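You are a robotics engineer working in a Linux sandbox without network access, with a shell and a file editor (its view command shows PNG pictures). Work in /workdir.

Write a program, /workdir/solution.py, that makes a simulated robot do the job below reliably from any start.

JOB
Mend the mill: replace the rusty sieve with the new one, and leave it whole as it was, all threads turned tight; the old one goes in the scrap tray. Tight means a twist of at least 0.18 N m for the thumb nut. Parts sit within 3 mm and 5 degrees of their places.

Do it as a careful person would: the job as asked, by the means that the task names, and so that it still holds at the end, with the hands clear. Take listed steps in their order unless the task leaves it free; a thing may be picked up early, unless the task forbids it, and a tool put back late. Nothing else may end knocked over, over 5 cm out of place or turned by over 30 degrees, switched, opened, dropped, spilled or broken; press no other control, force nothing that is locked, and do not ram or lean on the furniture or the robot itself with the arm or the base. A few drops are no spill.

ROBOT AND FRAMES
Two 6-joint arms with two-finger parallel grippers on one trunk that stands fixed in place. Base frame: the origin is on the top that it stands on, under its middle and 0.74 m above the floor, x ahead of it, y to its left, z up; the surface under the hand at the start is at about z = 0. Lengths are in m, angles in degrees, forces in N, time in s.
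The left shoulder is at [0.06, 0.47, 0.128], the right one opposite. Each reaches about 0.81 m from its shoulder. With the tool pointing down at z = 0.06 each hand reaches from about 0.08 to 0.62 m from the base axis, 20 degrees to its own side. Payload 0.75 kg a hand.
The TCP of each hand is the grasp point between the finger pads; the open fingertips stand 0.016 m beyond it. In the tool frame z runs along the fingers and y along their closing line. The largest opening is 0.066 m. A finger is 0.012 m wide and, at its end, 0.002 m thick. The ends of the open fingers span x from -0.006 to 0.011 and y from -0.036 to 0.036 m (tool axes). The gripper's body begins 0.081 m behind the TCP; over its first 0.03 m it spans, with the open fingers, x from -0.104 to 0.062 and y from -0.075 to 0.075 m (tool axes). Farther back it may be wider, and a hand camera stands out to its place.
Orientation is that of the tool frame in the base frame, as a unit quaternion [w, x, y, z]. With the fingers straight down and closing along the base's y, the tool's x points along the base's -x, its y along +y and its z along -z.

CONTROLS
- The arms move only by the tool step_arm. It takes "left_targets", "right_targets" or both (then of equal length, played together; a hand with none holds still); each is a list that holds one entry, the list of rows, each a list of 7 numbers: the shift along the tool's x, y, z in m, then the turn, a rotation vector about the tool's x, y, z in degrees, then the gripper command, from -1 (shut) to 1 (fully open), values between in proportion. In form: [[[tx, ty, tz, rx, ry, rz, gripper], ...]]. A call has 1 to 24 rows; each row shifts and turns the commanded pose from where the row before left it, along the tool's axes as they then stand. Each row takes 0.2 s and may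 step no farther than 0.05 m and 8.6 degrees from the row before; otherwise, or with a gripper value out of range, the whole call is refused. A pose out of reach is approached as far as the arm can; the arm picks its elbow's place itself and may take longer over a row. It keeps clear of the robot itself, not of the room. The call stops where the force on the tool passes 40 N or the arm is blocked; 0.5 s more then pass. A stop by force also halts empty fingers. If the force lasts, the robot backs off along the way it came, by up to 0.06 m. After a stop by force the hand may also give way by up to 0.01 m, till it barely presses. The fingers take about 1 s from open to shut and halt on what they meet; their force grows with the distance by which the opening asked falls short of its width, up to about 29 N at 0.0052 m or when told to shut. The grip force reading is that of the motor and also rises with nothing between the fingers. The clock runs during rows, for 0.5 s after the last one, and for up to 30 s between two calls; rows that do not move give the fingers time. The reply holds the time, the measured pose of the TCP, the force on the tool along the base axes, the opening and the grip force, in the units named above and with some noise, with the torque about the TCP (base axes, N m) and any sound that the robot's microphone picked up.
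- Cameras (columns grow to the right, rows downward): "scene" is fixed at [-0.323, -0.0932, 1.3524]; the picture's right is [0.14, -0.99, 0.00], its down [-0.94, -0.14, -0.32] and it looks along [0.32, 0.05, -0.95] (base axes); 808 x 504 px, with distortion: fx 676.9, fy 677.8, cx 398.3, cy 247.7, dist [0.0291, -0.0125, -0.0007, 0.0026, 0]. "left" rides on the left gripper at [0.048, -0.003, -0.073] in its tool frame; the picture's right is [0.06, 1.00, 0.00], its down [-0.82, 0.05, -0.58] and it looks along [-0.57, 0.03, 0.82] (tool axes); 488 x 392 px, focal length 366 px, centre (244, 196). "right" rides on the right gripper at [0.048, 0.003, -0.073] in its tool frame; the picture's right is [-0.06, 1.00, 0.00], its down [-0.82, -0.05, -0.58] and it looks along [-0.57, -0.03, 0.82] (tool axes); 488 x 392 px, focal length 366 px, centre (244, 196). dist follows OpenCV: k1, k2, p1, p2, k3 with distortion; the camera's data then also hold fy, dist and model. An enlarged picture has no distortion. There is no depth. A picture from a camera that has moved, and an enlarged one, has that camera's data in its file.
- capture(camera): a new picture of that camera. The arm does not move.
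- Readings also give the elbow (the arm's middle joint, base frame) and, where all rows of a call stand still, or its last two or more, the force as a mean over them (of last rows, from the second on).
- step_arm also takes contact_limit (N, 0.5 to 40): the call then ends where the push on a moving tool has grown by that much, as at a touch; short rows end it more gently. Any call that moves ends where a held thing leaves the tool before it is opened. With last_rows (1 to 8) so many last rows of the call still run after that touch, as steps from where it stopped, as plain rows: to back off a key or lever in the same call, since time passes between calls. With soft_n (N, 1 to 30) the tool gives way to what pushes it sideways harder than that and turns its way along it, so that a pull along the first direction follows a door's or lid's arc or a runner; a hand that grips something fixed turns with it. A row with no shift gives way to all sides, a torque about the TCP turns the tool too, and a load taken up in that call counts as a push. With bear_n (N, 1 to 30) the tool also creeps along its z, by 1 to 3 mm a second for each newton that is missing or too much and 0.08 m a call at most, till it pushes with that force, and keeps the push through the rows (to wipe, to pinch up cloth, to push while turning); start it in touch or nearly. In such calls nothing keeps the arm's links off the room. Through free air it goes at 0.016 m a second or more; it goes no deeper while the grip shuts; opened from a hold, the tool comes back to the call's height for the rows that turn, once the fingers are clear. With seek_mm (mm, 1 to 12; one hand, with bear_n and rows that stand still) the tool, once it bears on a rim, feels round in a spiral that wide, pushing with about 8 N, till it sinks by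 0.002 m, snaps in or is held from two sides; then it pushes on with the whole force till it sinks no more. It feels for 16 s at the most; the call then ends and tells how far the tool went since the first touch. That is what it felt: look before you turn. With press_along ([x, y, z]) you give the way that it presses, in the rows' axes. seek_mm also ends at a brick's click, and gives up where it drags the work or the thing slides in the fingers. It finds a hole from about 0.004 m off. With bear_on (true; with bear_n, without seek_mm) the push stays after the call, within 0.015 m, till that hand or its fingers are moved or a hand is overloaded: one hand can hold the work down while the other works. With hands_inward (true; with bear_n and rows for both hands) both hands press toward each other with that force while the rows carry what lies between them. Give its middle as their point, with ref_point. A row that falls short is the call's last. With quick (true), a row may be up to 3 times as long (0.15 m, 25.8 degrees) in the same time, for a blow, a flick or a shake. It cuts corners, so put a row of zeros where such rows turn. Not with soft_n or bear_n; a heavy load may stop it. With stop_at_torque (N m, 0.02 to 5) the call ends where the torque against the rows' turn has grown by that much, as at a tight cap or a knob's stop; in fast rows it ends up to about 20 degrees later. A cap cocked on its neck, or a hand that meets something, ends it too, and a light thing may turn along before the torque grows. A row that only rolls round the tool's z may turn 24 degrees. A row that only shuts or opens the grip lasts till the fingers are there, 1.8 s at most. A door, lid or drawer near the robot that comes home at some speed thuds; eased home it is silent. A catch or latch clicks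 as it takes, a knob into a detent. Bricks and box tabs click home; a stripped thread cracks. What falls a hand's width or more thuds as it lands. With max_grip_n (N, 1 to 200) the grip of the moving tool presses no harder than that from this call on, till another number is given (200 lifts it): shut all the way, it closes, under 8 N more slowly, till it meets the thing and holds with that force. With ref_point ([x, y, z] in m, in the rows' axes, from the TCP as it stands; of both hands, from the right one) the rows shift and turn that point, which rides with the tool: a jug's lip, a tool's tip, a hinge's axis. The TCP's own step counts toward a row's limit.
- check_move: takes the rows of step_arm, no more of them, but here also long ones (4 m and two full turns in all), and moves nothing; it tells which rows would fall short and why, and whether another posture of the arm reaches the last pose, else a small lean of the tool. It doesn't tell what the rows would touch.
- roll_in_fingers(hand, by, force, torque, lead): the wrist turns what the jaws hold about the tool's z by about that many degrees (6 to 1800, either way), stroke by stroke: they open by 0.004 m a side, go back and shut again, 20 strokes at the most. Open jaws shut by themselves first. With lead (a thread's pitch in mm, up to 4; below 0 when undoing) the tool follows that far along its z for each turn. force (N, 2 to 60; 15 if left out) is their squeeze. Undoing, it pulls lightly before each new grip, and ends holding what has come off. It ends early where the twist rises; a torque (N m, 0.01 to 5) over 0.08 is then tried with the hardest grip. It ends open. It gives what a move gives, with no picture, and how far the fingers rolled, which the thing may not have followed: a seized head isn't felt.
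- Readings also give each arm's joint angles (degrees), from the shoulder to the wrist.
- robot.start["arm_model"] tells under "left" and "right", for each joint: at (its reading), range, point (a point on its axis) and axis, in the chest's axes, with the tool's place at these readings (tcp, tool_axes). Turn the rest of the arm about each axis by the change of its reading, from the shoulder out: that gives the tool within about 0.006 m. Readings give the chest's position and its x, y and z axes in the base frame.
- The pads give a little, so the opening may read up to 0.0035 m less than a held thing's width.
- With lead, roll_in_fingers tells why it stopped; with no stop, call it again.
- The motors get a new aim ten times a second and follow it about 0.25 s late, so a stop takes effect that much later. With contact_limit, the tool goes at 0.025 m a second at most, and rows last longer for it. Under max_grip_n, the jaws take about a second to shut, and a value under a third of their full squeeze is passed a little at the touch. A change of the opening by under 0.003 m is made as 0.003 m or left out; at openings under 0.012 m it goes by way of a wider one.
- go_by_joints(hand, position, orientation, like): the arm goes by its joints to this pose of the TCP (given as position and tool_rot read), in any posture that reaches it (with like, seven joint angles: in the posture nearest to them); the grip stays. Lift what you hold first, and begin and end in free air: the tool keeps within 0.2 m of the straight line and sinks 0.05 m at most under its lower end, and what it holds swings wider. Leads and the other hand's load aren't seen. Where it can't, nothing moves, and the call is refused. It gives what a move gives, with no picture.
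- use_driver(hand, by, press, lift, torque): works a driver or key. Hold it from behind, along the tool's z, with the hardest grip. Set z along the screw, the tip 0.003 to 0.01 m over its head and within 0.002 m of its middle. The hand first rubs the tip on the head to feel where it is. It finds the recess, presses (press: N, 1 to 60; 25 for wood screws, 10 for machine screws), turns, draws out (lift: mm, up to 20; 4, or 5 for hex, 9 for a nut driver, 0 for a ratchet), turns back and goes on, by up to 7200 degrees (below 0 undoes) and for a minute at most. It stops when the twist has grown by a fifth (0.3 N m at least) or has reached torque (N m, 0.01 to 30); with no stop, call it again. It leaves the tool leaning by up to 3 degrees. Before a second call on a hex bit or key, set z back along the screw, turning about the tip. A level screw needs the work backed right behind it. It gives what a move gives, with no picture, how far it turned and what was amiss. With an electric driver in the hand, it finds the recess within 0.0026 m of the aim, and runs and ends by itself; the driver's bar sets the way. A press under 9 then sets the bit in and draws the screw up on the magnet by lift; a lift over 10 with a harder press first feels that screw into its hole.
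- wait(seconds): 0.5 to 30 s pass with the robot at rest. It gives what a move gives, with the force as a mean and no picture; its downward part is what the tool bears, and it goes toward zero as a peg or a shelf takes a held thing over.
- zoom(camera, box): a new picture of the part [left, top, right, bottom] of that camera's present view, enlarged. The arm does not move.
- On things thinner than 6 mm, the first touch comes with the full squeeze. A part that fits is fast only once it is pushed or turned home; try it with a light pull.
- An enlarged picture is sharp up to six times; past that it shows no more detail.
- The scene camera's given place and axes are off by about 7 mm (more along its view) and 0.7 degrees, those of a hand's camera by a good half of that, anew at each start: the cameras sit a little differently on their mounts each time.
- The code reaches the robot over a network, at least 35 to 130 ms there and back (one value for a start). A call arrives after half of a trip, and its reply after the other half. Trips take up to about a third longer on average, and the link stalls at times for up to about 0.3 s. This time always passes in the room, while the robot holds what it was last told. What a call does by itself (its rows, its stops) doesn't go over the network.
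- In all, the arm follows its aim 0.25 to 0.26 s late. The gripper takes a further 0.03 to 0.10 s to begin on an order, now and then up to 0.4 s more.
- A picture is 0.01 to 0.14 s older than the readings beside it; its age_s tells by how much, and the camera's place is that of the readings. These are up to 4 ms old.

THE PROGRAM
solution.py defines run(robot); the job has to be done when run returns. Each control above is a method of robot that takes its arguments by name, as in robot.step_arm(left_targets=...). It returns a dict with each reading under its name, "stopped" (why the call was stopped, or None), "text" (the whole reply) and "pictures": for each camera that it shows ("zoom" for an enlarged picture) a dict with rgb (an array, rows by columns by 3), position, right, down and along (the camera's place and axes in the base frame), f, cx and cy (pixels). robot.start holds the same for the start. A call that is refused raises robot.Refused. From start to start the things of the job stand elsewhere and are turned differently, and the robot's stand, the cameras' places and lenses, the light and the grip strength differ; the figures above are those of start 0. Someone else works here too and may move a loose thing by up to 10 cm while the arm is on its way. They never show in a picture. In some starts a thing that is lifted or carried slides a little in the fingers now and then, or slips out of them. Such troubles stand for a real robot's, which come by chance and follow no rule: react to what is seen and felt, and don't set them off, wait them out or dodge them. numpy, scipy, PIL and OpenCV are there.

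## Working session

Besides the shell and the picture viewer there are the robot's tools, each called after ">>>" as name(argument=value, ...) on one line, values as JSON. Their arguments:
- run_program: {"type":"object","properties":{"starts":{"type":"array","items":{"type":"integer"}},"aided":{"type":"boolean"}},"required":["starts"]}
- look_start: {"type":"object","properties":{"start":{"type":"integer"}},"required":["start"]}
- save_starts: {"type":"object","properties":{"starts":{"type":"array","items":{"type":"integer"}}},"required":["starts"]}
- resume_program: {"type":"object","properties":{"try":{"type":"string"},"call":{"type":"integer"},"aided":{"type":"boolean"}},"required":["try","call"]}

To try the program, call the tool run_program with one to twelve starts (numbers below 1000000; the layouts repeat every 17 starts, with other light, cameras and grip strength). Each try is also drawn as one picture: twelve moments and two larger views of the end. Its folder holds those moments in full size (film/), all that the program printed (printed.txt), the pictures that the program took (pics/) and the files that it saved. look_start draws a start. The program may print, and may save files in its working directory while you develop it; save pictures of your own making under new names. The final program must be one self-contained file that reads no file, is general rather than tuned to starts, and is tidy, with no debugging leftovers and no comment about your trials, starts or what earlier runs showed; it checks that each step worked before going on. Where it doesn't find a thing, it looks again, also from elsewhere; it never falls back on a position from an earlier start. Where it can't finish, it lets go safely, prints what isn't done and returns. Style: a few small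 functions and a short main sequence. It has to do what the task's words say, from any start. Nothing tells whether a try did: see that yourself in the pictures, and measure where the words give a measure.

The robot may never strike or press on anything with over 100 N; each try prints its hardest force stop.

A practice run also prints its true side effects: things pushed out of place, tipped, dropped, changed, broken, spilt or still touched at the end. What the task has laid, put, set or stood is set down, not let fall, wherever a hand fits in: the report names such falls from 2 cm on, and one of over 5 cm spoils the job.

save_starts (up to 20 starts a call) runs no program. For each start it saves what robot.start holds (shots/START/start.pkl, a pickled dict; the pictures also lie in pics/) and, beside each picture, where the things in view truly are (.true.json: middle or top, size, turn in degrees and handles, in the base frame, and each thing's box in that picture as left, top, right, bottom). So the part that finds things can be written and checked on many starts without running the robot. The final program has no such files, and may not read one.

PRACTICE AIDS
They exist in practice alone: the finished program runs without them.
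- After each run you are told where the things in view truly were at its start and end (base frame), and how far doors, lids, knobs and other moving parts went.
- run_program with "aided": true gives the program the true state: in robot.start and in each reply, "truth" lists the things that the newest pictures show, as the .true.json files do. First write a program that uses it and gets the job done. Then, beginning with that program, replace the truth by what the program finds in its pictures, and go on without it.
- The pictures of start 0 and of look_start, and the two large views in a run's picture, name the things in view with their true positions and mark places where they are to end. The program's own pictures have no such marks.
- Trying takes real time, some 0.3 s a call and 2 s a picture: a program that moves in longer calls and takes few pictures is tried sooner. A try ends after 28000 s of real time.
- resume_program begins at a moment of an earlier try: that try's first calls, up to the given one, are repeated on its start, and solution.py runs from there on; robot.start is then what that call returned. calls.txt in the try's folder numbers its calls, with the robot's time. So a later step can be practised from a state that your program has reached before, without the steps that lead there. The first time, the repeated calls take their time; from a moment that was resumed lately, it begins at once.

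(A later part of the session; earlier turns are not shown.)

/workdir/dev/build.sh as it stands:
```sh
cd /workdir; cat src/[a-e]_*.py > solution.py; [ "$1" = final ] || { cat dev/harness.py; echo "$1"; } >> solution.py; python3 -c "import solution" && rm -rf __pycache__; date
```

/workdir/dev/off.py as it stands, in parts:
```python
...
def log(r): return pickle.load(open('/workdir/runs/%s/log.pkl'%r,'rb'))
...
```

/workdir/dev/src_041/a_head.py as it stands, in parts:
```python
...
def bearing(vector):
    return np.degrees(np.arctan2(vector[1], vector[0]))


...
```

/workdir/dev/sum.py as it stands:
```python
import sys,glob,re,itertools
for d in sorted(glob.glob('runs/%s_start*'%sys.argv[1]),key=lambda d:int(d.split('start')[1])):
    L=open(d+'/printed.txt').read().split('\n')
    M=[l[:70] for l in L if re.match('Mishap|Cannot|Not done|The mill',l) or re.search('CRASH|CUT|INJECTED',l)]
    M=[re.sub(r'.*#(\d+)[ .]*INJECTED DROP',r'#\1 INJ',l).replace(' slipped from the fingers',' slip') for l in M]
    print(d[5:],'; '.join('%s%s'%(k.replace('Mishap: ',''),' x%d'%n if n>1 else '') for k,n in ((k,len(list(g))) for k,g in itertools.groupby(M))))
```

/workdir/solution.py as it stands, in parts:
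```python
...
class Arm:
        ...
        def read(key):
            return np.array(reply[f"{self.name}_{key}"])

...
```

```bash
cd /workdir && grep -v -E "roll left|< sink|< rise|locate left mill|find_in mill" runs/043_start47/printed.txt | cut -c1-200 | grep -v -E "tilt [0-9.]+ q 0.[0-5]" | head -90
```

```text
   0.0 #845 RESUMED /workdir/runs/042_start47/state_845.pkl
   0.0 #845 ATTEMPT 3 2
   0.0 #845 > back_off 
 920.5 #852 > retrieve thumb nut
 925.1 #855 . > stands_at left thumb nut [231.4  52.9  88.9]
 925.1 #856 . . < fit_thing thumb nut [231.4  52.9  88.9] = Fit([229.3  48.5  88.6] tilt 0.1 q 0.62 seen 1.00) pic 1 true [227  50  88] yaw -158.0 tilt 8
 925.1 #856 . . < fit_thing thumb nut [229.4  52.9  88.9] 0.003 3 = Fit([230.9  48.4  87.1] tilt 7.3 q 0.94 seen 1.00) pic 1 true [227  50  88] yaw -158.0 tilt 8
 925.1 #856 . . < fit_thing thumb nut [230.4  51.2  88.9] 0.003 3 = Fit([230.5  49.2  88.1] tilt 7.6 q 0.96 seen 1.00) pic 1 true [227  50  88] yaw -158.0 tilt 8
 925.1 #856 . . < fit_thing thumb nut [232.4  51.2  88.9] 0.003 3 = Fit([229.9  49.5  88.6] tilt 6.9 q 0.94 seen 1.00) pic 1 true [227  50  88] yaw -158.0 tilt 8
 925.1 #856 . . < fit_thing thumb nut [230.5  49.2  88.1] 0.003 5 = Fit([230.6  48.9  87.6] tilt 7.5 q 0.95 seen 1.00) pic 1 true [227  50  88] yaw -158.0 tilt 8
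 925.1 #856 . < stands_at left thumb nut [231.4  52.9  88.9] = True
 925.1 #856 > put_on thumb nut
 926.5 #858 . > pick left thumb nut
 926.5 #858 . . > unscrew left
 931.2 #864 . . . . < fit_thing thumb nut [230.4  51.3  84.3] 0.003 3 = Fit([230.3  49.7  88.9] tilt 6.9 q 0.84 seen 1.00) pic 4 true [227  50  88] yaw -158.0 tilt 8
 931.2 #864 . . . . < fit_thing thumb nut [230.3  49.7  88.9] 0.003 5 = Fit([230.3  49.9  89.3] tilt 7.2 q 0.85 seen 1.00) pic 4 true [227  50  88] yaw -158.0 tilt 8
 931.2 #864 . . . . FAILED the thumb nut sits cocked on the post
Mishap: the thumb nut sits cocked on the post.
 931.2 #864 ATTEMPT 3 2
 931.2 #864 > back_off 
 941.7 #870 > retrieve thumb nut
 946.3 #873 . > stands_at left thumb nut [231.4  53.   88.9]
 946.3 #874 . . < fit_thing thumb nut [231.4  53.   88.9] = Fit([228.9  49.3  89.4] tilt 0.1 q 0.60 seen 1.00) pic 6 true [227  50  88] yaw -158.0 tilt 8
 946.3 #874 . . < fit_thing thumb nut [229.4  53.   88.9] 0.003 3 = Fit([230.7  48.6  87.1] tilt 7.0 q 0.94 seen 1.00) pic 6 true [227  50  88] yaw -158.0 tilt 8
 946.3 #874 . . < fit_thing thumb nut [230.4  51.3  88.9] 0.003 3 = Fit([230.3  49.4  87.9] tilt 7.7 q 0.94 seen 1.00) pic 6 true [227  50  88] yaw -158.0 tilt 8
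 946.3 #874 . . < fit_thing thumb nut [232.4  51.3  88.9] 0.003 3 = Fit([229.6  49.7  88.5] tilt 6.8 q 0.96 seen 1.00) pic 6 true [227  50  88] yaw -158.0 tilt 8
 946.3 #874 . . < fit_thing thumb nut [229.6  49.7  88.5] 0.003 5 = Fit([230.2  49.7  88.3] tilt 7.7 q 0.94 seen 1.00) pic 6 true [227  50  88] yaw -158.0 tilt 8
 946.3 #874 . < stands_at left thumb nut [231.4  53.   88.9] = True
 946.3 #874 > put_on thumb nut
 947.6 #876 . > pick left thumb nut
 952.4 #882 . . < fit_thing thumb nut [229.4  52.7  89. ] 0.003 3 = Fit([231.1  50.2  89.1] tilt 7.2 q 0.86 seen 1.00) pic 9 true [227  50  88] yaw -158.0 tilt 8
 952.4 #882 . . < fit_thing thumb nut [230.4  51.   89. ] 0.003 3 = Fit([231.   50.5  89.5] tilt 7.7 q 0.88 seen 1.00) pic 9 true [227  50  88] yaw -158.0 tilt 8
 952.4 #882 . . < fit_thing thumb nut [232.4  51.   89. ] 0.003 3 = Fit([230.8  50.6  89.6] tilt 7.4 q 0.86 seen 1.00) pic 9 true [227  50  88] yaw -158.0 tilt 8
 952.4 #882 . . < fit_thing thumb nut [231.   50.5  89.5] 0.003 5 = Fit([231.   50.5  89.5] tilt 7.7 q 0.88 seen 1.00) pic 9 true [227  50  88] yaw -158.0 tilt 8
 962.5 #891 . . > mill_stands left
 962.5 #892 . . . < fit_thing mill [231.4  52.7  -0.5] = Fit([232.1  53.1  -0.4] tilt 0.1 q 0.80 seen 0.18) pic 10 true [218 102   0] yaw -79.0 tilt 0
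 962.5 #892 . . < mill_stands left = True
 962.5 #892 . > slip_on left 87.34
 970.0 #897 . . < fit_thing thumb nut [233.4  50.1 122.1] = Fit([233.7  49.3 124.3] tilt 5.8 q 0.90 seen 0.64) pic 11 true [231  47 122] yaw 3.0 tilt 6
 970.0 #897 . . FAILED the thumb nut has shifted in the fingers
Mishap: the thumb nut has shifted in the fingers.
 970.0 #897 ATTEMPT 3 2
 970.0 #897 > back_off 
 976.1 #902 . > free_spot left thumb nut
 976.1 #902 . < free_spot left thumb nut = [235.  270.   -0.5]
 976.1 #902 . > set_down left [235.  270.   -0.5] 0
1000.6 #921 > retrieve thumb nut
1005.4 #924 . > stands_at left thumb nut [231.3  52.7  88.9]
1005.4 #925 . < stands_at left thumb nut [231.3  52.7  88.9] = False
1008.3 #927 . < find_in thumb nut -0.0005316 = Fit([236.4 268.4  -4.5] tilt 0.3 q 0.99 seen 1.00) pic 14 true [232 268   0] yaw -134.0 tilt 0
1011.5 #930 . < find_in thumb nut -0.0005316 = Fit([236.1 267.9  -2.5] tilt 0.1 q 1.00 seen 1.00) pic 15 true [232 268   0] yaw -134.0 tilt 0
1011.5 #930 . > stands_at left underside of the nut [236.1 267.9  -0.5]
1011.5 #931 . < stands_at left underside of the nut [236.1 267.9  -0.5] = False
1011.5 #931 . > stands_at left thumb nut [236.1 267.9  -0.5]
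1011.5 #932 . . < fit_thing thumb nut [236.1 267.9  -0.5] = Fit([236.1 267.8  -2.3] tilt 0.0 q 1.00 seen 1.00) pic 17 true [232 268   0] yaw -134.0 tilt 0
1011.5 #932 . < stands_at left thumb nut [236.1 267.9  -0.5] = True
1011.5 #932 > put_on thumb nut
1014.8 #935 . > pick left thumb nut
1014.8 #935 . . > locate left thumb nut
1017.5 #937 . . . < find_in thumb nut -0.0005316 = Fit([236.3 268.5  -4.2] tilt 0.3 q 0.98 seen 1.00) pic 19 true [232 268   0] yaw -134.0 tilt 0
1020.8 #940 . . . < find_in thumb nut -0.0005316 = Fit([236.2 268.   -2.3] tilt 0.1 q 1.00 seen 1.00) pic 20 true [232 268   0] yaw -134.0 tilt 0
1020.8 #940 . . < locate left thumb nut = [236.2 268.   -2.3]
1025.6 #945 . . < fit_thing thumb nut [236.2 268.   -2.3] = Fit([236.3 268.2  -1.4] tilt 0.1 q 1.00 seen 1.00) pic 21 true [232 268   0] yaw -134.0 tilt 0
1034.8 #954 . > slip_on left 87.32
1041.5 #958 . . < fit_thing thumb nut [231.5  50.7 132.2] = Fit([231.4  50.3 132.7] tilt 0.8 q 0.95 seen 0.63) pic 22 true [229  48 133] yaw 4.0 tilt 1
1041.5 #958 . . hold [ 0.8 -0.  21.8] -> [ 1.4 -0.  21.3] w 0.0307 tilt [-1.2 -0.8 -0. ]
1041.5 #958 . . > mill_stands left
1041.5 #959 . . . < fit_thing mill [231.4  52.8  -0.5] = Fit([230.7  54.5  -0.5] tilt 0.1 q 0.90 seen 0.28) pic 23 true [218 102   0] yaw -79.0 tilt 0
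1041.5 #959 . . < mill_stands left = True
1050.7 #969 . > tighten left
1060.3 #975 . . . < fit_thing thumb nut [230.7  54.4  89. ] = Fit([230.4  57.2  88.6] tilt 0.1 q 0.90 seen 1.00) pic 24 true [228  55  89] yaw -169.0 tilt 0
1062.0 #977 . . < meet_nut left 87.32 0.0895 = 0.08908
1073.5 #984 . . . < fit_thing thumb nut [230.4  57.2  88.6] = Fit([230.3  56.9  88. ] tilt 0.1 q 0.90 seen 1.00) pic 25 true [228  55  88] yaw 21.0 tilt 0
1073.5 #984 . . < meet_nut left 87.32 0.08908 = 0.08854
1085.4 #991 . . . < fit_thing thumb nut [230.4  57.   88. ] = Fit([230.4  56.9  87.3] tilt 0.2 q 0.85 seen 1.00) pic 26 true [228  55  88] yaw -156.0 tilt 0
1085.4 #991 . . < meet_nut left 87.32 0.08854 = 0.08778
1096.3 #998 . . . < fit_thing thumb nut [230.4  56.9  87.3] = Fit([230.2  57.   86.8] tilt 0.1 q 0.87 seen 1.00) pic 27 true [228  55  87] yaw 24.0 tilt 0
1096.3 #998 . . < meet_nut left 87.32 0.08778 = 0.08728
1105.9 #1005 . . . < fit_thing thumb nut [230.2  57.   86.8] = Fit([230.4  57.1  85.9] tilt 0.0 q 0.84 seen 1.00) pic 28 true [228  55  86] yaw -156.0 tilt 0
1107.6 #1007 . . < meet_nut left 87.32 0.08728 = 0.08644
1118.1 #1014 . . . < fit_thing thumb nut [230.4  57.1  85.9] = Fit([230.5  56.9  85.4] tilt 0.1 q 0.82 seen 1.00) pic 29 true [228  55  86] yaw 26.0 tilt 0
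1124.8 #1022 . . < meet_nut left 87.32 0.08644 = 0.08592
1134.8 #1029 . . . < fit_thing thumb nut [230.6  56.9  85.4] = Fit([230.5  56.7  84.9] tilt 0.0 q 0.84 seen 1.00) pic 30 true [228  55  85] yaw -155.0 tilt 0
1134.8 #1029 . . < meet_nut left 87.32 0.08592 = 0.08543
1145.4 #1036 . . . < fit_thing thumb nut [230.5  56.7  84.9] = Fit([230.5  56.6  84.1] tilt 0.0 q 0.81 seen 1.00) pic 31 true [228  55  85] yaw 25.0 tilt 0
1145.4 #1036 . . < meet_nut left 87.32 0.08543 = 0.0846
1155.6 #1043 . . . < fit_thing thumb nut [230.5  56.6  84.1] = Fit([230.7  56.4  83.8] tilt 0.2 q 0.85 seen 1.00) pic 32 true [228  55  84] yaw -156.0 tilt 0
1155.6 #1043 . . < meet_nut left 87.32 0.0846 = 0.08429
1166.1 #1050 . . . < fit_thing thumb nut [230.7  56.4  83.8] = Fit([230.7  56.5  82.9] tilt 0.1 q 0.81 seen 1.00) pic 33 true [228  55  83] yaw 24.0 tilt 0
1166.1 #1050 . . < meet_nut left 87.32 0.08429 = 0.08336
```

```bash
cd /workdir && cp -r src dev/src_043 && sh dev/build.sh final && awk 'length>110{print FILENAME": "FNR": "length}' src/*.py; python3 -m pyflakes solution.py 2>&1 | head; python3 - <<'EOF'
import ast,re,collections
s=open('solution.py').read(); t=ast.parse(s)
names=collections.Counter(re.findall(r'[A-Za-z_]\w*',s))
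for n in ast.walk(t):
    if isinstance(n,(ast.FunctionDef,ast.ClassDef)):
        if names[n.name]<2: print('unused',n.name)
        if isinstance(n,ast.FunctionDef):
            if n.end_lineno-n.lineno>22: print('long',n.name,n.end_lineno-n.lineno+1)
            used=collections.Counter(x.id for x in ast.walk(n) if isinstance(x,ast.Name) and isinstance(x.ctx,ast.Load))
            un=[x.id for x in ast.walk(n) if isinstance(x,ast.Name) and isinstance(x.ctx,ast.Store) and not used[x.id] and x.id!='_']+[a.arg for a in n.args.args if not used[a.arg] and a.arg not in('grey','self')]
            if un: print('unused in',n.name,un)
    if isinstance(n,ast.Name) and isinstance(n.ctx,ast.Store) and names[n.id]<2: print('unused',n.id)
    if isinstance(n,ast.Attribute) and isinstance(n.ctx,ast.Store) and names[n.attr]<3: print('attr',n.attr,names[n.attr])
EOF
sh dev/build.sh "MAXPICS=500; MAXTRIES=12"
```

```text
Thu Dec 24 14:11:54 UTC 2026
src/b_vision.py: 228: 113
src/c_things.py: 36: 117
src/c_things.py: 112: 114
src/d_arm.py: 122: 112
src/e_steps.py: 450: 116
src/e_steps.py: 552: 111
src/e_steps.py: 557: 112
python3.13: No module named pyflakes
long fit_outline 25
long survey 29
long retrieve 26
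long put_on 26
unused run
attr centre 2
attr camera_given 2
attr twist 2
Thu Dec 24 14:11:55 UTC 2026
```

>>> run_program(starts=[62,66,67,68,71,72,73,75,76,77,78,79], aided=true)

```text
start 62: the program ran to its end; ended at 784 s after 713 calls; force stops 0; side effects: none; picture: runs/044_start62/film.png
truly, at the start (base frame, m): food mill bowl middle [0.17, 0.072, 0.046], turned -91.0 degrees; new sieve middle [0.073, -0.208, 0.012], turned -76.0 degrees; paddle crank middle [0.164, 0.01, 0.088], turned -111.0 degrees; thumb nut middle [0.171, 0.022, 0.091], turned -91.0 degrees; rusty sieve middle [0.171, 0.022, 0.048], turned -91.0 degrees; scrap top [0.241, -0.252, 0.004], turned -87.0 degrees; food mill leaflet middle [0.454, 0.032, 0.133], turned -85.0 degrees; scrap tray middle [0.241, -0.252, 0.011], turned -87.0 degrees
truly, at the end (base frame, m): food mill bowl middle [0.174, 0.065, 0.046], turned -91.0 degrees; new sieve middle [0.174, 0.017, 0.048], turned -85.0 degrees; paddle crank middle [0.167, 0.003, 0.088], turned -112.0 degrees; brass collar middle [0.174, 0.016, 0.076], turned -98.0 degrees; thumb nut middle [0.174, 0.016, 0.091], turned 34.0 degrees; rusty sieve middle [0.238, -0.252, 0.016], turned -109.0 degrees; scrap top [0.241, -0.252, 0.004], turned -87.0 degrees; scrap tray middle [0.241, -0.252, 0.011], turned -87.0 degrees

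start 66: the program ran to its end; ended at 944 s after 912 calls; force stops 0; side effects: none; picture: runs/044_start66/film.png
truly, at the start (base frame, m): food mill bowl middle [0.214, 0.11, 0.046], turned -71.0 degrees; new sieve middle [0.027, -0.187, 0.012], turned -108.0 degrees; paddle crank middle [0.229, 0.05, 0.088], turned -91.0 degrees; brass collar middle [0.231, 0.064, 0.076], turned -71.0 degrees; thumb nut middle [0.231, 0.064, 0.091], turned -71.0 degrees; rusty sieve middle [0.231, 0.064, 0.048], turned -71.0 degrees; scrap top [0.237, -0.225, 0.004], turned -97.0 degrees; food mill leaflet middle [0.49, -0.03, 0.133], turned -87.0 degrees; scrap tray middle [0.237, -0.225, 0.011], turned -97.0 degrees
truly, at the end (base frame, m): food mill bowl middle [0.223, 0.103, 0.046], turned -72.0 degrees; new sieve middle [0.24, 0.057, 0.048], turned -87.0 degrees; paddle crank middle [0.238, 0.043, 0.088], turned -91.0 degrees; brass collar middle [0.239, 0.057, 0.076], turned -91.0 degrees; thumb nut middle [0.239, 0.057, 0.091], turned -148.0 degrees; rusty sieve middle [0.239, -0.224, 0.016], turned -88.0 degrees; scrap top [0.237, -0.225, 0.004], turned -97.0 degrees; canning jar middle [0.51, 0.58, 0.059], turned -101.0 degrees; canning jar middle [0.54, 0.47, 0.059], turned -76.0 degrees; scrap tray middle [0.237, -0.225, 0.011], turned -97.0 degrees

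start 67: the program ran to its end; ended at 788 s after 740 calls; force stops 0; side effects: none; picture: runs/044_start67/film.png
truly, at the start (base frame, m): food mill bowl middle [0.21, 0.06, 0.046], turned -77.0 degrees; new sieve middle [0.072, -0.261, 0.012], turned -103.0 degrees; paddle crank middle [0.219, -0.001, 0.088], turned -97.0 degrees; thumb nut middle [0.222, 0.012, 0.091], turned -77.0 degrees; rusty sieve middle [0.222, 0.012, 0.048], turned -77.0 degrees; scrap top [0.283, -0.248, 0.004], turned -77.0 degrees; food mill leaflet middle [0.49, 0.148, 0.133], turned -93.0 degrees; scrap tray middle [0.283, -0.248, 0.011], turned -77.0 degrees
truly, at the end (base frame, m): food mill bowl middle [0.214, 0.061, 0.046], turned -74.0 degrees; new sieve middle [0.229, 0.014, 0.048], turned -129.0 degrees; paddle crank middle [0.226, 0.0, 0.088], turned -95.0 degrees; brass collar middle [0.229, 0.014, 0.076], turned -90.0 degrees; thumb nut middle [0.229, 0.014, 0.091], turned 170.0 degrees; rusty sieve middle [0.281, -0.246, 0.016], turned -101.0 degrees; scrap top [0.283, -0.248, 0.004], turned -77.0 degrees; canning jar middle [0.51, 0.58, 0.059], turned -101.0 degrees; canning jar middle [0.54, 0.47, 0.059], turned -76.0 degrees; scrap tray middle [0.283, -0.248, 0.011], turned -77.0 degrees; food mill leaflet middle [0.49, 0.148, 0.133], turned -93.0 degrees

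start 68: the program ran to its end; ended at 792 s after 707 calls; force stops 0; side effects: none; picture: runs/044_start68/film.png
truly, at the start (base frame, m): food mill bowl middle [0.192, 0.122, 0.046], turned -80.0 degrees; new sieve middle [0.018, -0.193, 0.012], turned -113.0 degrees; paddle crank middle [0.198, 0.06, 0.088], turned -100.0 degrees; brass collar middle [0.202, 0.073, 0.076], turned -80.0 degrees; thumb nut middle [0.202, 0.073, 0.091], turned -80.0 degrees; rusty sieve middle [0.202, 0.073, 0.048], turned -80.0 degrees; scrap top [0.203, -0.269, 0.004], turned -87.0 degrees; food mill leaflet middle [0.493, 0.034, 0.133], turned -88.0 degrees; scrap tray middle [0.203, -0.269, 0.011], turned -87.0 degrees
truly, at the end (base frame, m): food mill bowl middle [0.196, 0.119, 0.046], turned -80.0 degrees; new sieve middle [0.206, 0.071, 0.048], turned -82.0 degrees; paddle crank middle [0.202, 0.056, 0.088], turned -99.0 degrees; brass collar middle [0.206, 0.071, 0.076], turned -93.0 degrees; thumb nut middle [0.206, 0.07, 0.091], turned 54.0 degrees; rusty sieve middle [0.203, -0.269, 0.016], turned -101.0 degrees; scrap top [0.203, -0.269, 0.004], turned -87.0 degrees; canning jar middle [0.51, 0.58, 0.059], turned -101.0 degrees; scrap tray middle [0.203, -0.269, 0.011], turned -87.0 degrees; canning jar middle [0.54, 0.47, 0.059], turned -76.0 degrees

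start 71: the program ran to its end; ended at 816 s after 758 calls; force stops 0; side effects: none; picture: runs/044_start71/film.png
truly, at the start (base frame, m): food mill bowl middle [0.192, 0.084, 0.046], turned -93.0 degrees; new sieve middle [0.009, -0.202, 0.012], turned -96.0 degrees; paddle crank middle [0.184, 0.023, 0.088], turned -113.0 degrees; thumb nut middle [0.191, 0.035, 0.091], turned -93.0 degrees; rusty sieve middle [0.191, 0.035, 0.048], turned -93.0 degrees; scrap top [0.209, -0.186, 0.004], turned -79.0 degrees; food mill leaflet middle [0.469, 0.018, 0.133], turned -100.0 degrees; scrap tray middle [0.209, -0.186, 0.011], turned -79.0 degrees
truly, at the end (base frame, m): food mill bowl middle [0.192, 0.079, 0.046], turned -93.0 degrees; new sieve middle [0.191, 0.031, 0.048], turned -83.0 degrees; paddle crank middle [0.183, 0.018, 0.088], turned -113.0 degrees; brass collar middle [0.191, 0.03, 0.076], turned -97.0 degrees; thumb nut middle [0.191, 0.03, 0.091], turned -74.0 degrees; rusty sieve middle [0.212, -0.183, 0.016], turned -101.0 degrees; scrap top [0.209, -0.186, 0.004], turned -79.0 degrees; canning jar middle [0.54, 0.47, 0.059], turned -76.0 degrees; scrap tray middle [0.209, -0.186, 0.011], turned -79.0 degrees

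start 72: the program ran to its end; ended at 803 s after 764 calls; force stops 0; side effects: none; picture: runs/044_start72/film.png
truly, at the start (base frame, m): food mill bowl middle [0.21, 0.118, 0.046], turned -88.0 degrees; new sieve middle [0.021, -0.238, 0.012], turned -76.0 degrees; paddle crank middle [0.207, 0.056, 0.088], turned -108.0 degrees; thumb nut middle [0.213, 0.069, 0.091], turned -88.0 degrees; rusty sieve middle [0.213, 0.069, 0.048], turned -88.0 degrees; scrap top [0.234, -0.237, 0.004], turned -54.0 degrees; food mill leaflet middle [0.494, -0.037, 0.133], turned -91.0 degrees; scrap tray middle [0.234, -0.237, 0.011], turned -54.0 degrees; canning jar middle [0.54, 0.47, 0.059], turned -76.0 degrees
truly, at the end (base frame, m): food mill bowl middle [0.212, 0.105, 0.046], turned -84.0 degrees; new sieve middle [0.219, 0.057, 0.048], turned -84.0 degrees; paddle crank middle [0.213, 0.044, 0.088], turned -104.0 degrees; brass collar middle [0.218, 0.057, 0.076], turned -94.0 degrees; thumb nut middle [0.218, 0.057, 0.091], turned -12.0 degrees; rusty sieve middle [0.237, -0.236, 0.016], turned -103.0 degrees; scrap top [0.234, -0.237, 0.004], turned -54.0 degrees; canning jar middle [0.51, 0.58, 0.059], turned -101.0 degrees; canning jar middle [0.54, 0.47, 0.059], turned -76.0 degrees; scrap tray middle [0.234, -0.237, 0.011], turned -54.0 degrees

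start 73: the program ran to its end; ended at 991 s after 878 calls; force stops 0; side effects: none; picture: runs/044_start73/film.png
truly, at the start (base frame, m): food mill bowl middle [0.19, 0.113, 0.046], turned -100.0 degrees; new sieve middle [0.034, -0.176, 0.012], turned -125.0 degrees; paddle crank middle [0.174, 0.053, 0.088], turned -120.0 degrees; thumb nut middle [0.182, 0.064, 0.091], turned -100.0 degrees; rusty sieve middle [0.182, 0.064, 0.048], turned -100.0 degrees; scrap top [0.241, -0.196, 0.004], turned -63.0 degrees; food mill leaflet middle [0.473, -0.013, 0.133], turned -89.0 degrees; scrap tray middle [0.241, -0.196, 0.011], turned -63.0 degrees
truly, at the end (base frame, m): food mill bowl middle [0.192, 0.104, 0.046], turned -99.0 degrees; new sieve middle [0.185, 0.055, 0.048], turned -129.0 degrees; paddle crank middle [0.176, 0.044, 0.088], turned -121.0 degrees; brass collar middle [0.185, 0.055, 0.076], turned -94.0 degrees; thumb nut middle [0.185, 0.055, 0.091], turned -53.0 degrees; rusty sieve middle [0.241, -0.193, 0.016], turned -114.0 degrees; scrap top [0.241, -0.196, 0.004], turned -63.0 degrees; canning jar middle [0.51, 0.58, 0.059], turned -101.0 degrees; canning jar middle [0.54, 0.47, 0.059], turned -76.0 degrees; scrap tray middle [0.241, -0.196, 0.011], turned -63.0 degrees

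start 75: the program ran to its end; ended at 3448 s after 3128 calls; force stops 0; side effects: sauce mill leaflet is still touched; picture: runs/044_start75/film.png
truly, at the start (base frame, m): food mill bowl middle [0.19, 0.076, 0.046], turned -101.0 degrees; new sieve middle [0.02, -0.232, 0.012], turned -75.0 degrees; paddle crank middle [0.174, 0.016, 0.088], turned -121.0 degrees; brass collar middle [0.182, 0.027, 0.076], turned -101.0 degrees; thumb nut middle [0.182, 0.027, 0.091], turned -101.0 degrees; rusty sieve middle [0.182, 0.027, 0.048], turned -101.0 degrees; scrap top [0.207, -0.268, 0.004], turned -94.0 degrees; food mill leaflet middle [0.471, 0.029, 0.133], turned -83.0 degrees; scrap tray middle [0.207, -0.268, 0.011], turned -94.0 degrees
truly, at the end (base frame, m): food mill bowl middle [0.187, 0.082, 0.046], turned -104.0 degrees; new sieve middle [0.176, 0.034, 0.048], turned -77.0 degrees; paddle crank middle [0.318, 0.381, 0.048], turned -47.0 degrees; brass collar middle [0.234, 0.279, 0.006], turned -67.0 degrees; thumb nut middle [0.219, 0.002, 0.054], turned -145.0 degrees; rusty sieve middle [0.212, -0.268, 0.016], turned -120.0 degrees; scrap top [0.207, -0.268, 0.004], turned -94.0 degrees; food mill leaflet middle [0.368, -0.017, 0.074], turned -103.0 degrees; scrap tray middle [0.207, -0.268, 0.011], turned -94.0 degrees

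start 76: the program ran to its end; ended at 945 s after 844 calls; force stops 0; side effects: none; picture: runs/044_start76/film.png
truly, at the start (base frame, m): food mill bowl middle [0.189, 0.027, 0.046], turned -94.0 degrees; new sieve middle [0.028, -0.201, 0.012], turned -95.0 degrees; paddle crank middle [0.179, -0.034, 0.088], turned -114.0 degrees; thumb nut middle [0.186, -0.022, 0.091], turned -94.0 degrees; rusty sieve middle [0.186, -0.022, 0.048], turned -94.0 degrees; scrap top [0.217, -0.237, 0.004], turned -81.0 degrees; canning jar middle [0.51, 0.58, 0.059], turned -101.0 degrees; canning jar middle [0.54, 0.47, 0.059], turned -76.0 degrees; scrap tray middle [0.217, -0.237, 0.011], turned -81.0 degrees; food mill leaflet middle [0.494, -0.067, 0.133], turned -95.0 degrees
truly, at the end (base frame, m): food mill bowl middle [0.195, 0.036, 0.046], turned -85.0 degrees; new sieve middle [0.202, -0.013, 0.048], turned -80.0 degrees; paddle crank middle [0.196, -0.026, 0.088], turned -104.0 degrees; thumb nut middle [0.201, -0.013, 0.091], turned -90.0 degrees; rusty sieve middle [0.217, -0.234, 0.016], turned -103.0 degrees; scrap top [0.217, -0.237, 0.004], turned -81.0 degrees; canning jar middle [0.51, 0.58, 0.059], turned -101.0 degrees; canning jar middle [0.54, 0.47, 0.059], turned -76.0 degrees; scrap tray middle [0.217, -0.237, 0.011], turned -81.0 degrees

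start 77: the program ran to its end; ended at 762 s after 686 calls; force stops 0; side effects: none; picture: runs/044_start77/film.png
truly, at the start (base frame, m): food mill bowl middle [0.18, 0.14, 0.046], turned -83.0 degrees; new sieve middle [0.012, -0.18, 0.012], turned -96.0 degrees; paddle crank middle [0.182, 0.078, 0.088], turned -103.0 degrees; brass collar middle [0.187, 0.091, 0.076], turned -83.0 degrees; thumb nut middle [0.187, 0.091, 0.091], turned -83.0 degrees; rusty sieve middle [0.187, 0.091, 0.048], turned -83.0 degrees; scrap top [0.219, -0.243, 0.004], turned -113.0 degrees; food mill leaflet middle [0.468, 0.115, 0.133], turned -93.0 degrees; scrap tray middle [0.219, -0.243, 0.011], turned -113.0 degrees; canning jar middle [0.54, 0.47, 0.059], turned -76.0 degrees
truly, at the end (base frame, m): food mill bowl middle [0.187, 0.135, 0.046], turned -84.0 degrees; new sieve middle [0.192, 0.086, 0.048], turned -62.0 degrees; paddle crank middle [0.188, 0.072, 0.088], turned -104.0 degrees; brass collar middle [0.193, 0.086, 0.076], turned -93.0 degrees; thumb nut middle [0.193, 0.086, 0.091], turned 8.0 degrees; rusty sieve middle [0.219, -0.242, 0.016], turned -103.0 degrees; scrap top [0.219, -0.243, 0.004], turned -113.0 degrees; canning jar middle [0.51, 0.58, 0.059], turned -101.0 degrees; canning jar middle [0.54, 0.47, 0.059], turned -76.0 degrees; scrap tray middle [0.219, -0.243, 0.011], turned -113.0 degrees; food mill leaflet middle [0.468, 0.115, 0.133], turned -93.0 degrees

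start 78: the program ran to its end; ended at 792 s after 722 calls; force stops 0; side effects: none; picture: runs/044_start78/film.png
truly, at the start (base frame, m): food mill bowl middle [0.163, 0.092, 0.046], turned -92.0 degrees; new sieve middle [0.005, -0.152, 0.012], turned -91.0 degrees; paddle crank middle [0.156, 0.03, 0.088], turned -112.0 degrees; thumb nut middle [0.163, 0.042, 0.091], turned -92.0 degrees; rusty sieve middle [0.163, 0.042, 0.048], turned -92.0 degrees; scrap top [0.21, -0.209, 0.004], turned -83.0 degrees; food mill leaflet middle [0.448, -0.065, 0.133], turned -97.0 degrees; scrap tray middle [0.21, -0.209, 0.011], turned -83.0 degrees; canning jar middle [0.54, 0.47, 0.059], turned -76.0 degrees
truly, at the end (base frame, m): food mill bowl middle [0.169, 0.086, 0.046], turned -93.0 degrees; new sieve middle [0.167, 0.037, 0.048], turned -35.0 degrees; paddle crank middle [0.16, 0.024, 0.088], turned -113.0 degrees; brass collar middle [0.167, 0.037, 0.076], turned -104.0 degrees; thumb nut middle [0.167, 0.037, 0.091], turned 30.0 degrees; rusty sieve middle [0.21, -0.209, 0.016], turned -111.0 degrees; scrap top [0.21, -0.209, 0.004], turned -83.0 degrees; canning jar middle [0.51, 0.58, 0.059], turned -101.0 degrees; canning jar middle [0.54, 0.47, 0.059], turned -76.0 degrees; scrap tray middle [0.21, -0.209, 0.011], turned -83.0 degrees

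start 79: the program ran to its end; ended at 816 s after 755 calls; force stops 0; side effects: none; picture: runs/044_start79/film.png
truly, at the start (base frame, m): food mill bowl middle [0.17, 0.072, 0.046], turned -91.0 degrees; new sieve middle [0.073, -0.208, 0.012], turned -76.0 degrees; paddle crank middle [0.164, 0.01, 0.088], turned -111.0 degrees; thumb nut middle [0.171, 0.022, 0.091], turned -91.0 degrees; rusty sieve middle [0.171, 0.022, 0.048], turned -91.0 degrees; scrap top [0.241, -0.253, 0.004], turned -87.0 degrees; food mill leaflet middle [0.454, 0.032, 0.133], turned -85.0 degrees; scrap tray middle [0.241, -0.253, 0.011], turned -87.0 degrees
truly, at the end (base frame, m): food mill bowl middle [0.175, 0.062, 0.046], turned -87.0 degrees; new sieve middle [0.177, 0.013, 0.048], turned -81.0 degrees; paddle crank middle [0.171, 0.0, 0.088], turned -109.0 degrees; brass collar middle [0.178, 0.012, 0.076], turned -96.0 degrees; thumb nut middle [0.178, 0.013, 0.091], turned 43.0 degrees; rusty sieve middle [0.241, -0.248, 0.016], turned -109.0 degrees; scrap top [0.241, -0.253, 0.004], turned -87.0 degrees; canning jar middle [0.51, 0.58, 0.059], turned -101.0 degrees; canning jar middle [0.54, 0.47, 0.059], turned -76.0 degrees; scrap tray middle [0.241, -0.253, 0.011], turned -87.0 degrees
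```

```bash
cd /workdir; python3 dev/sum.py 044; cat dev/rec.sh; sh dev/rec.sh 044_start75 190 | head -100
```

```text
044_start62 The mill is mended.
044_start66 the new sieve has shifted in the fingers.; The mill is mended.
044_start67 The mill is mended.
044_start68 The mill is mended.
044_start71 The mill is mended.
044_start72 The mill is mended.
044_start73 the new sieve is not where it was.; the crank has shifted in the fingers.; The mill is mended.
044_start75 the thumb nut is not on the post.; the crank does not go down the post. x7; the thumb nut is not where it was.; the fingers missed the thumb nut.; 3448.1 #3128 CUT SHORT
044_start76 the new sieve slip.; the brass collar slip.; the thumb nut has shifted in the fingers.; The mill is mended.
044_start77 The mill is mended.
044_start78 The mill is mended.
044_start79 The mill is mended.
# recovery digest
grep -E 'INJ|FAILED|NOTE|> retrieve|< measure_f|  pics|  peek|> stand_up|CRASH|CUT' runs/$1/printed.txt | sed -E 's/(\. )+//; s/; the commanded pose.*//; s/ +/ /g; s/measure_fallen (left|right)/mf/' | cut -c1-${2:-150}
 705.8 #625 FAILED the thumb nut is not on the post
 717.7 #633 > retrieve thumb nut
 734.6 #648 pics 112 .. {'centre': [0.193, -0.029, 0.059], 'yaw': 159.0, 'tilt': 139}
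 747.4 #658 pics 116 .. {'centre': [0.193, -0.029, 0.059], 'yaw': 159.0, 'tilt': 139}
 769.0 #676 pics 122 .. {'centre': [0.193, -0.029, 0.059], 'yaw': 159.0, 'tilt': 139}
 787.2 #687 pics 127 .. {'centre': [0.193, -0.029, 0.059], 'yaw': 159.0, 'tilt': 139}
 800.7 #697 pics 132 .. {'centre': [0.193, -0.029, 0.059], 'yaw': 159.0, 'tilt': 139}
 817.4 #710 pics 138 .. {'centre': [0.193, -0.029, 0.059], 'yaw': 159.0, 'tilt': 139}
 830.8 #720 pics 143 .. {'centre': [0.193, -0.029, 0.059], 'yaw': 159.0, 'tilt': 139}
 848.4 #733 pics 150 .. {'centre': [0.193, -0.029, 0.059], 'yaw': 159.0, 'tilt': 139}
 876.0 #755 < mf thumb nut [203.3 -22.6 50. ] 0.33 30 = [201. -27. 50.2] [-648.1 -407.5 -643.3]
 876.0 #755 pics 157 .. {'centre': [0.193, -0.029, 0.059], 'yaw': 159.0, 'tilt': 139}
 886.7 #764 < mf thumb nut [201. -27. 50.2] 0.22 27 = [197.2 -31.8 56.1] [ 202.9 739.4 -642. ]
 886.7 #764 pics 161 .. {'centre': [0.193, -0.029, 0.059], 'yaw': 159.0, 'tilt': 139}
 981.6 #848 > retrieve thumb nut
1211.8 #1066 FAILED the crank does not go down the post
1241.6 #1090 > retrieve crank
1461.3 #1302 FAILED the crank does not go down the post
1492.8 #1327 > retrieve crank
1716.6 #1545 FAILED the crank does not go down the post
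1748.3 #1570 > retrieve crank
1976.1 #1792 FAILED the crank does not go down the post
2007.3 #1817 > retrieve crank
2236.1 #2039 FAILED the crank does not go down the post
2268.1 #2065 > retrieve crank
2496.0 #2285 FAILED the crank does not go down the post
2526.9 #2310 > retrieve crank
2748.8 #2528 FAILED the crank does not go down the post
2782.2 #2555 > retrieve crank
2939.8 #2701 FAILED the thumb nut is not where it was
2950.0 #2707 > retrieve thumb nut
2965.9 #2721 pics 376 .. {'centre': [0.223, 0.003, 0.054], 'yaw': -144.0, 'tilt': 90}
2979.2 #2731 pics 380 .. {'centre': [0.223, 0.003, 0.054], 'yaw': -144.0, 'tilt': 90}
2997.1 #2744 pics 386 .. {'centre': [0.223, 0.003, 0.054], 'yaw': -144.0, 'tilt': 90}
3010.1 #2758 < mf thumb nut [ 65.4 -118.9 50. ] 0.33 30 = [188.1 3.3 96.2] [787.3 39.1 615.3]
3010.1 #2758 pics 391 .. {'centre': [0.219, 0.001, 0.054], 'yaw': -145.0, 'tilt': 90}
3020.6 #2766 pics 395 .. {'centre': [0.219, 0.001, 0.054], 'yaw': -145.0, 'tilt': 90}
3034.8 #2776 pics 400 .. {'centre': [0.219, 0.001, 0.054], 'yaw': -145.0, 'tilt': 90}
3048.6 #2786 pics 405 .. {'centre': [0.219, 0.001, 0.054], 'yaw': -145.0, 'tilt': 90}
3062.4 #2796 pics 410 .. {'centre': [0.219, 0.001, 0.054], 'yaw': -145.0, 'tilt': 90}
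3079.8 #2810 pics 417 .. {'centre': [0.219, 0.001, 0.054], 'yaw': -145.0, 'tilt': 90}
3094.8 #2821 pics 422 .. {'centre': [0.219, 0.001, 0.054], 'yaw': -145.0, 'tilt': 90}
3116.0 #2841 pics 428 .. {'centre': [0.219, 0.001, 0.054], 'yaw': -145.0, 'tilt': 90}
3144.4 #2863 < mf thumb nut [166.1 -39.4 50. ] 0.33 30 = [177.6 5.5 113. ] [-624.3 -552.1 -552.7]
3144.4 #2863 pics 435 .. {'centre': [0.219, 0.001, 0.054], 'yaw': -145.0, 'tilt': 90}
3155.0 #2871 pics 439 .. {'centre': [0.219, 0.001, 0.054], 'yaw': -145.0, 'tilt': 90}
3169.1 #2884 pics 444 .. {'centre': [0.219, 0.001, 0.054], 'yaw': -145.0, 'tilt': 90}
3196.1 #2907 pics 450 .. {'centre': [0.219, 0.001, 0.054], 'yaw': -145.0, 'tilt': 90}
3233.9 #2939 pics 463 .. {'centre': [0.219, 0.001, 0.054], 'yaw': -145.0, 'tilt': 90}
3250.8 #2956 < mf thumb nut [ -67.6 -176.9 50. ] 0.33 30 = [ -79.2 -211.3 106.4] [ 850.2 -399.1 343.3]
3250.8 #2956 pics 469 .. {'centre': [0.219, 0.001, 0.054], 'yaw': -145.0, 'tilt': 90}
3259.9 #2968 pics 473 .. {'centre': [0.219, 0.001, 0.054], 'yaw': -145.0, 'tilt': 90}
3370.5 #3065 > retrieve thumb nut
3389.5 #3081 pics 494 .. {'centre': [0.219, 0.002, 0.054], 'yaw': -145.0, 'tilt': 90}
3402.2 #3091 pics 498 .. {'centre': [0.219, 0.002, 0.054], 'yaw': -145.0, 'tilt': 90}
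3421.0 #3108 < mf thumb nut [ 65.3 -119. 50. ] 0.33 30 = [172.3 4. 107.8] [ 954.3 195.4 -226. ]
3421.0 #3108 pics 504 .. {'centre': [0.219, 0.002, 0.054], 'yaw': -145.0, 'tilt': 90}
3430.8 #3116 < mf thumb nut [172.3 4. 107.8] 0.22 27 = [223.1 -2.4 49.3] [ 753.7 -587.1 -295.3]
3430.8 #3116 pics 508 .. {'centre': [0.219, 0.002, 0.054], 'yaw': -145.0, 'tilt': 90}
3430.8 #3116 > stand_up left thumb nut [223.1 -2.4 49.3] [ 753.7 -587.1 -295.3]
3448.1 #3128 FAILED the fingers missed the thumb nut
3448.1 #3128 CUT SHORT
```

View /workdir/runs/044_start75/film.png

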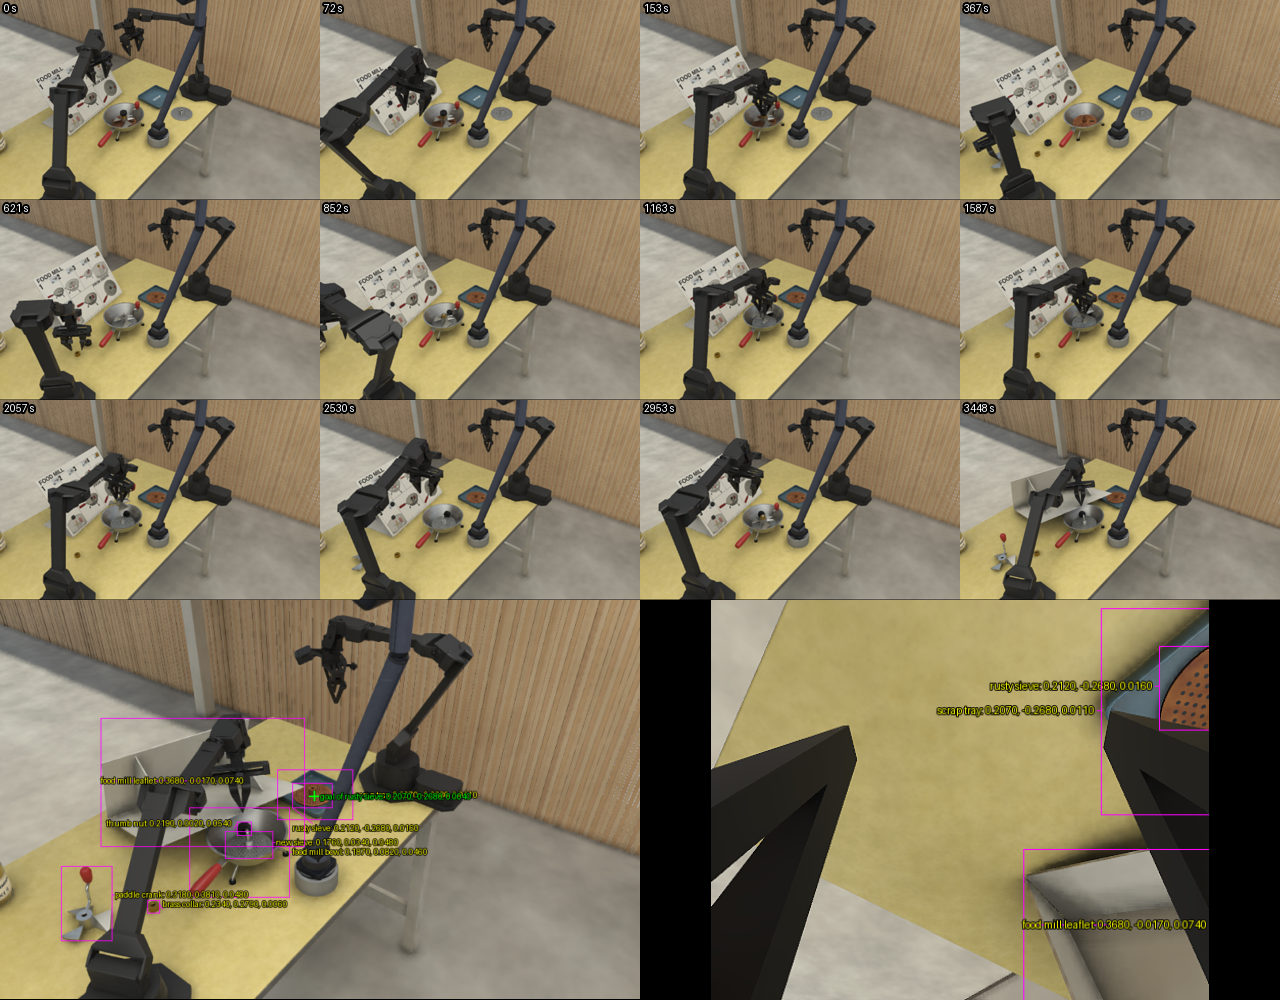

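```bash
cd /workdir; f=runs/044_start75/printed.txt; n=$(grep -n "> put_on thumb nut" $f | head -1 | cut -d: -f1); tail -n +$n $f | head -24 | cut -c1-300; echo ...; n=$(grep -n "#848 > retrieve" $f | cut -d: -f1); tail -n +$n $f | head -32 | grep -v "0.003 3 =" | cut -c1-200; python3 - <<'EOF'
exec(open('/workdir/dev/off.py').read())
L=log('044_start75'); last=None
for i,e in enumerate(L):
    for t in e['truth']:
        if 'leaflet' in t['name']:
            c=(tuple(t['centre']),t['tilt'])
            if c!=last: print(i,e['n'],e['tag'][:50],c,e.get('p'), e.get('R') is not None and round(bearing(-e['R'][:,0])))
            last=c
EOF
```

```text
 656.8 #582 > put_on thumb nut
 656.8 #582 . > locate left mill
 661.2 #586 . . < find_in mill 0.0005957 = Fit([186.8  27.5   0.2] tilt 0.3 q 0.92 seen 0.98) pic 102 true [189  75   0] yaw -99.0 tilt 0
 661.2 #586 . < locate left mill = [186.9  27.2   0.2]
 661.2 #586 . > pick left thumb nut
 661.2 #586 . . > locate left thumb nut
 663.4 #588 . . . < find_in thumb nut 0.0005957 = Fit([242.9 213.3  -1.2] tilt 0.2 q 0.96 seen 1.00) pic 103 true [239 210   0] yaw -55.0 tilt 0
 666.3 #591 . . . < find_in thumb nut 0.0005957 = Fit([241.6 210.8  -2. ] tilt 0.2 q 1.00 seen 1.00) pic 104 true [239 210   0] yaw -55.0 tilt 0
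 666.3 #591 . . < locate left thumb nut = [241.7 210.8  -2. ]
 671.3 #596 . . < fit_thing thumb nut [241.7 210.8  -2. ] = Fit([241.  209.9  -1.1] tilt 0.1 q 1.00 seen 1.00) pic 105 true [239 210   0] yaw -55.0 tilt 0
 677.6 #602 . . < sink left [241.  209.9  19.9] = None 0.5,-1.7,24.9|6,6 0.3,-1.4,12.8|6,7 -0.6,0.0,6.2|6,7 -0.2,0.3,2.9|6,7 -0.2,0.1,0.8|6,6 -0.1,0.4,0.1|6,6
 681.5 #605 . . < rise left 0.012 = None -1.5,2.3,-5.2|-6,-11 0.3,0.3,2.0|-6,-10
 681.5 #605 . > slip_on left 80.99
 688.1 #609 . . < fit_thing thumb nut [189.3  25.8 133.4] = Fit([189.1  26.2 133.5] tilt 1.6 q 0.94 seen 0.67) pic 106 true [186  26 133] yaw 82.0 tilt 1
 688.1 #609 . . hold [-0.5  0.  19.9] -> [-0.8  0.2 19.8] w 0.0308 tilt [-1.6 -0.2 -0. ]
 688.1 #609 . . > mill_stands left
 688.1 #610 . . . < fit_thing mill [186.9  27.2   0.6] = Fit([185.9  23.6   0.4] tilt 0.0 q 0.90 seen 0.33) pic 107 true [189  75   0] yaw -99.0 tilt 0
 688.1 #610 . . < mill_stands left = True
 694.6 #616 . . < sink left [186.   22.8 115.2] = None 0.7,1.3,25.9|12,5 0.3,-0.9,14.2|12,6 -0.2,-0.6,6.7|11,6 -0.8,0.3,2.5|12,6 -0.7,-0.1,0.8|12,6 -0.7,-0.1,0.4|12,7
 697.2 #619 . . < sink left [186.   22.8 107.2] = None -0.2,-0.9,3.9|13,7 -0.2,-0.9,3.8|14,13 -0.1,-1.0,3.8|16,17
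 697.2 #619 . > tighten left
 701.7 #621 . . < roll left 170.3 = None twist 0.03 push 4 w 0.0308
 705.8 #624 . . < roll left -170.5 = None twist -0.01 push 2 w 0.0458
 705.8 #625 . . . < fit_thing thumb nut [185.9  23.6  89.9] = Fit([186.2  23.7  90.6] tilt 0.1 q 0.19 seen 1.00) pic 108 true [193 -29  41] yaw 159.0 tilt 139
...
 981.6 #848 > retrieve thumb nut
 981.6 #848 . > locate left mill
 988.4 #853 . . < find_in mill 0.0005957 = Fit([187.1  27.8   0. ] tilt 0.2 q 0.88 seen 0.98) pic 174 true [189  75   0] yaw -99.0 tilt 0
 988.4 #853 . < locate left mill = [187.3  27.5   0. ]
 988.4 #853 . > stands_at left thumb nut [187.3  27.5  89.5]
 988.4 #854 . . < fit_thing thumb nut [187.3  27.5  89.5] = Fit([191.   28.9  90.2] tilt 0.0 q 0.49 seen 1.00) pic 175 true [188 -27  33] yaw -170.0 tilt 90
 988.4 #854 . . < fit_thing thumb nut [182.9  25.3  88.5] 0.003 5 = Fit([182.4  25.9  88.5] tilt 8.2 q 0.60 seen 1.00) pic 175 true [188 -27  33] yaw -170.0 tilt 90
 988.4 #854 . < stands_at left thumb nut [187.3  27.5  89.5] = True
 988.4 #854 > put_on crank
 988.4 #854 . > handle_bearing 
 992.5 #856 . . < find_in mill 0 = Fit([184.6  26.7   0.2] tilt 0.1 q 0.70 seen 1.00) pic 176 true [189  75   0] yaw -99.0 tilt 0
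 992.5 #856 . < handle_bearing  = 105.9
 992.5 #856 . > locate left mill
 996.9 #859 . . < find_in mill 0.0005957 = Fit([187.1  27.6   0.3] tilt 0.2 q 0.88 seen 0.95) pic 177 true [189  75   0] yaw -99.0 tilt 0
 996.9 #859 . < locate left mill = [187.3  27.4   0.3]
 996.9 #859 . > pick left crank
 996.9 #859 . . > locate left crank
1000.3 #861 . . . < find_in crank 0.0005957 = Fit([311.5 393.8  -0.2] tilt 0.1 q 0.83 seen 1.00) pic 178 true [320 382   0] yaw -39.0 tilt 0
1003.7 #864 . . . < find_in crank 0.0005957 = Fit([311.1 395.7  -1.2] tilt 0.0 q 0.76 seen 1.00) pic 179 true [320 382   0] yaw -39.0 tilt 0
1003.7 #864 . . < locate left crank = [311.1 395.7  -1.2]
1003.7 #864 . . > knob_bearing left [311.1 395.7  -1.2]
1007.0 #867 . . < knob_bearing left [311.1 395.7  -1.2] = -36.49
1012.1 #871 . . < fit_thing crank [311.1 395.7  -1.2] = Fit([311.5 394.6  -2.1] tilt 0.1 q 0.83 seen 1.00) pic 181 true [320 382   0] yaw -39.0 tilt 0
1018.3 #877 . . < sink left [313.9 394.1  36.9] = None -1.0,-1.4,21.9|5,6 0.9,-1.1,12.0|5,6 0.1,0.3,5.8|5,7 0.4,0.3,3.2|5,7 0.7,0.1,0.9|5,6 -0.4,0.4,-0.3|5,6
1022.1 #880 . . < rise left 0.012 = None -2.4,0.6,-3.4|-5,-10 -0.4,0.3,0.7|-5,-12
1022.1 #880 . > slip_on left -90.34
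5 9 locate right mill ((0.471, 0.029, 0.133), 0) [ 0.15 -0.08  0.29] 75
142 712 retrieve thumb nut ((0.46, 0.032, 0.133), 0) [0.3  0.39 0.23] -21
390 2747 retrieve thumb nut ((0.337, -0.01, 0.077), 98) [ 0.06 -0.01  0.23] -90
484 2999 mill_stands left ((0.35, -0.014, 0.073), 100) [0.18 0.03 0.12] -75
489 3043 mill_stands left ((0.361, -0.018, 0.071), 101) [0.18 0.03 0.14] -90
```

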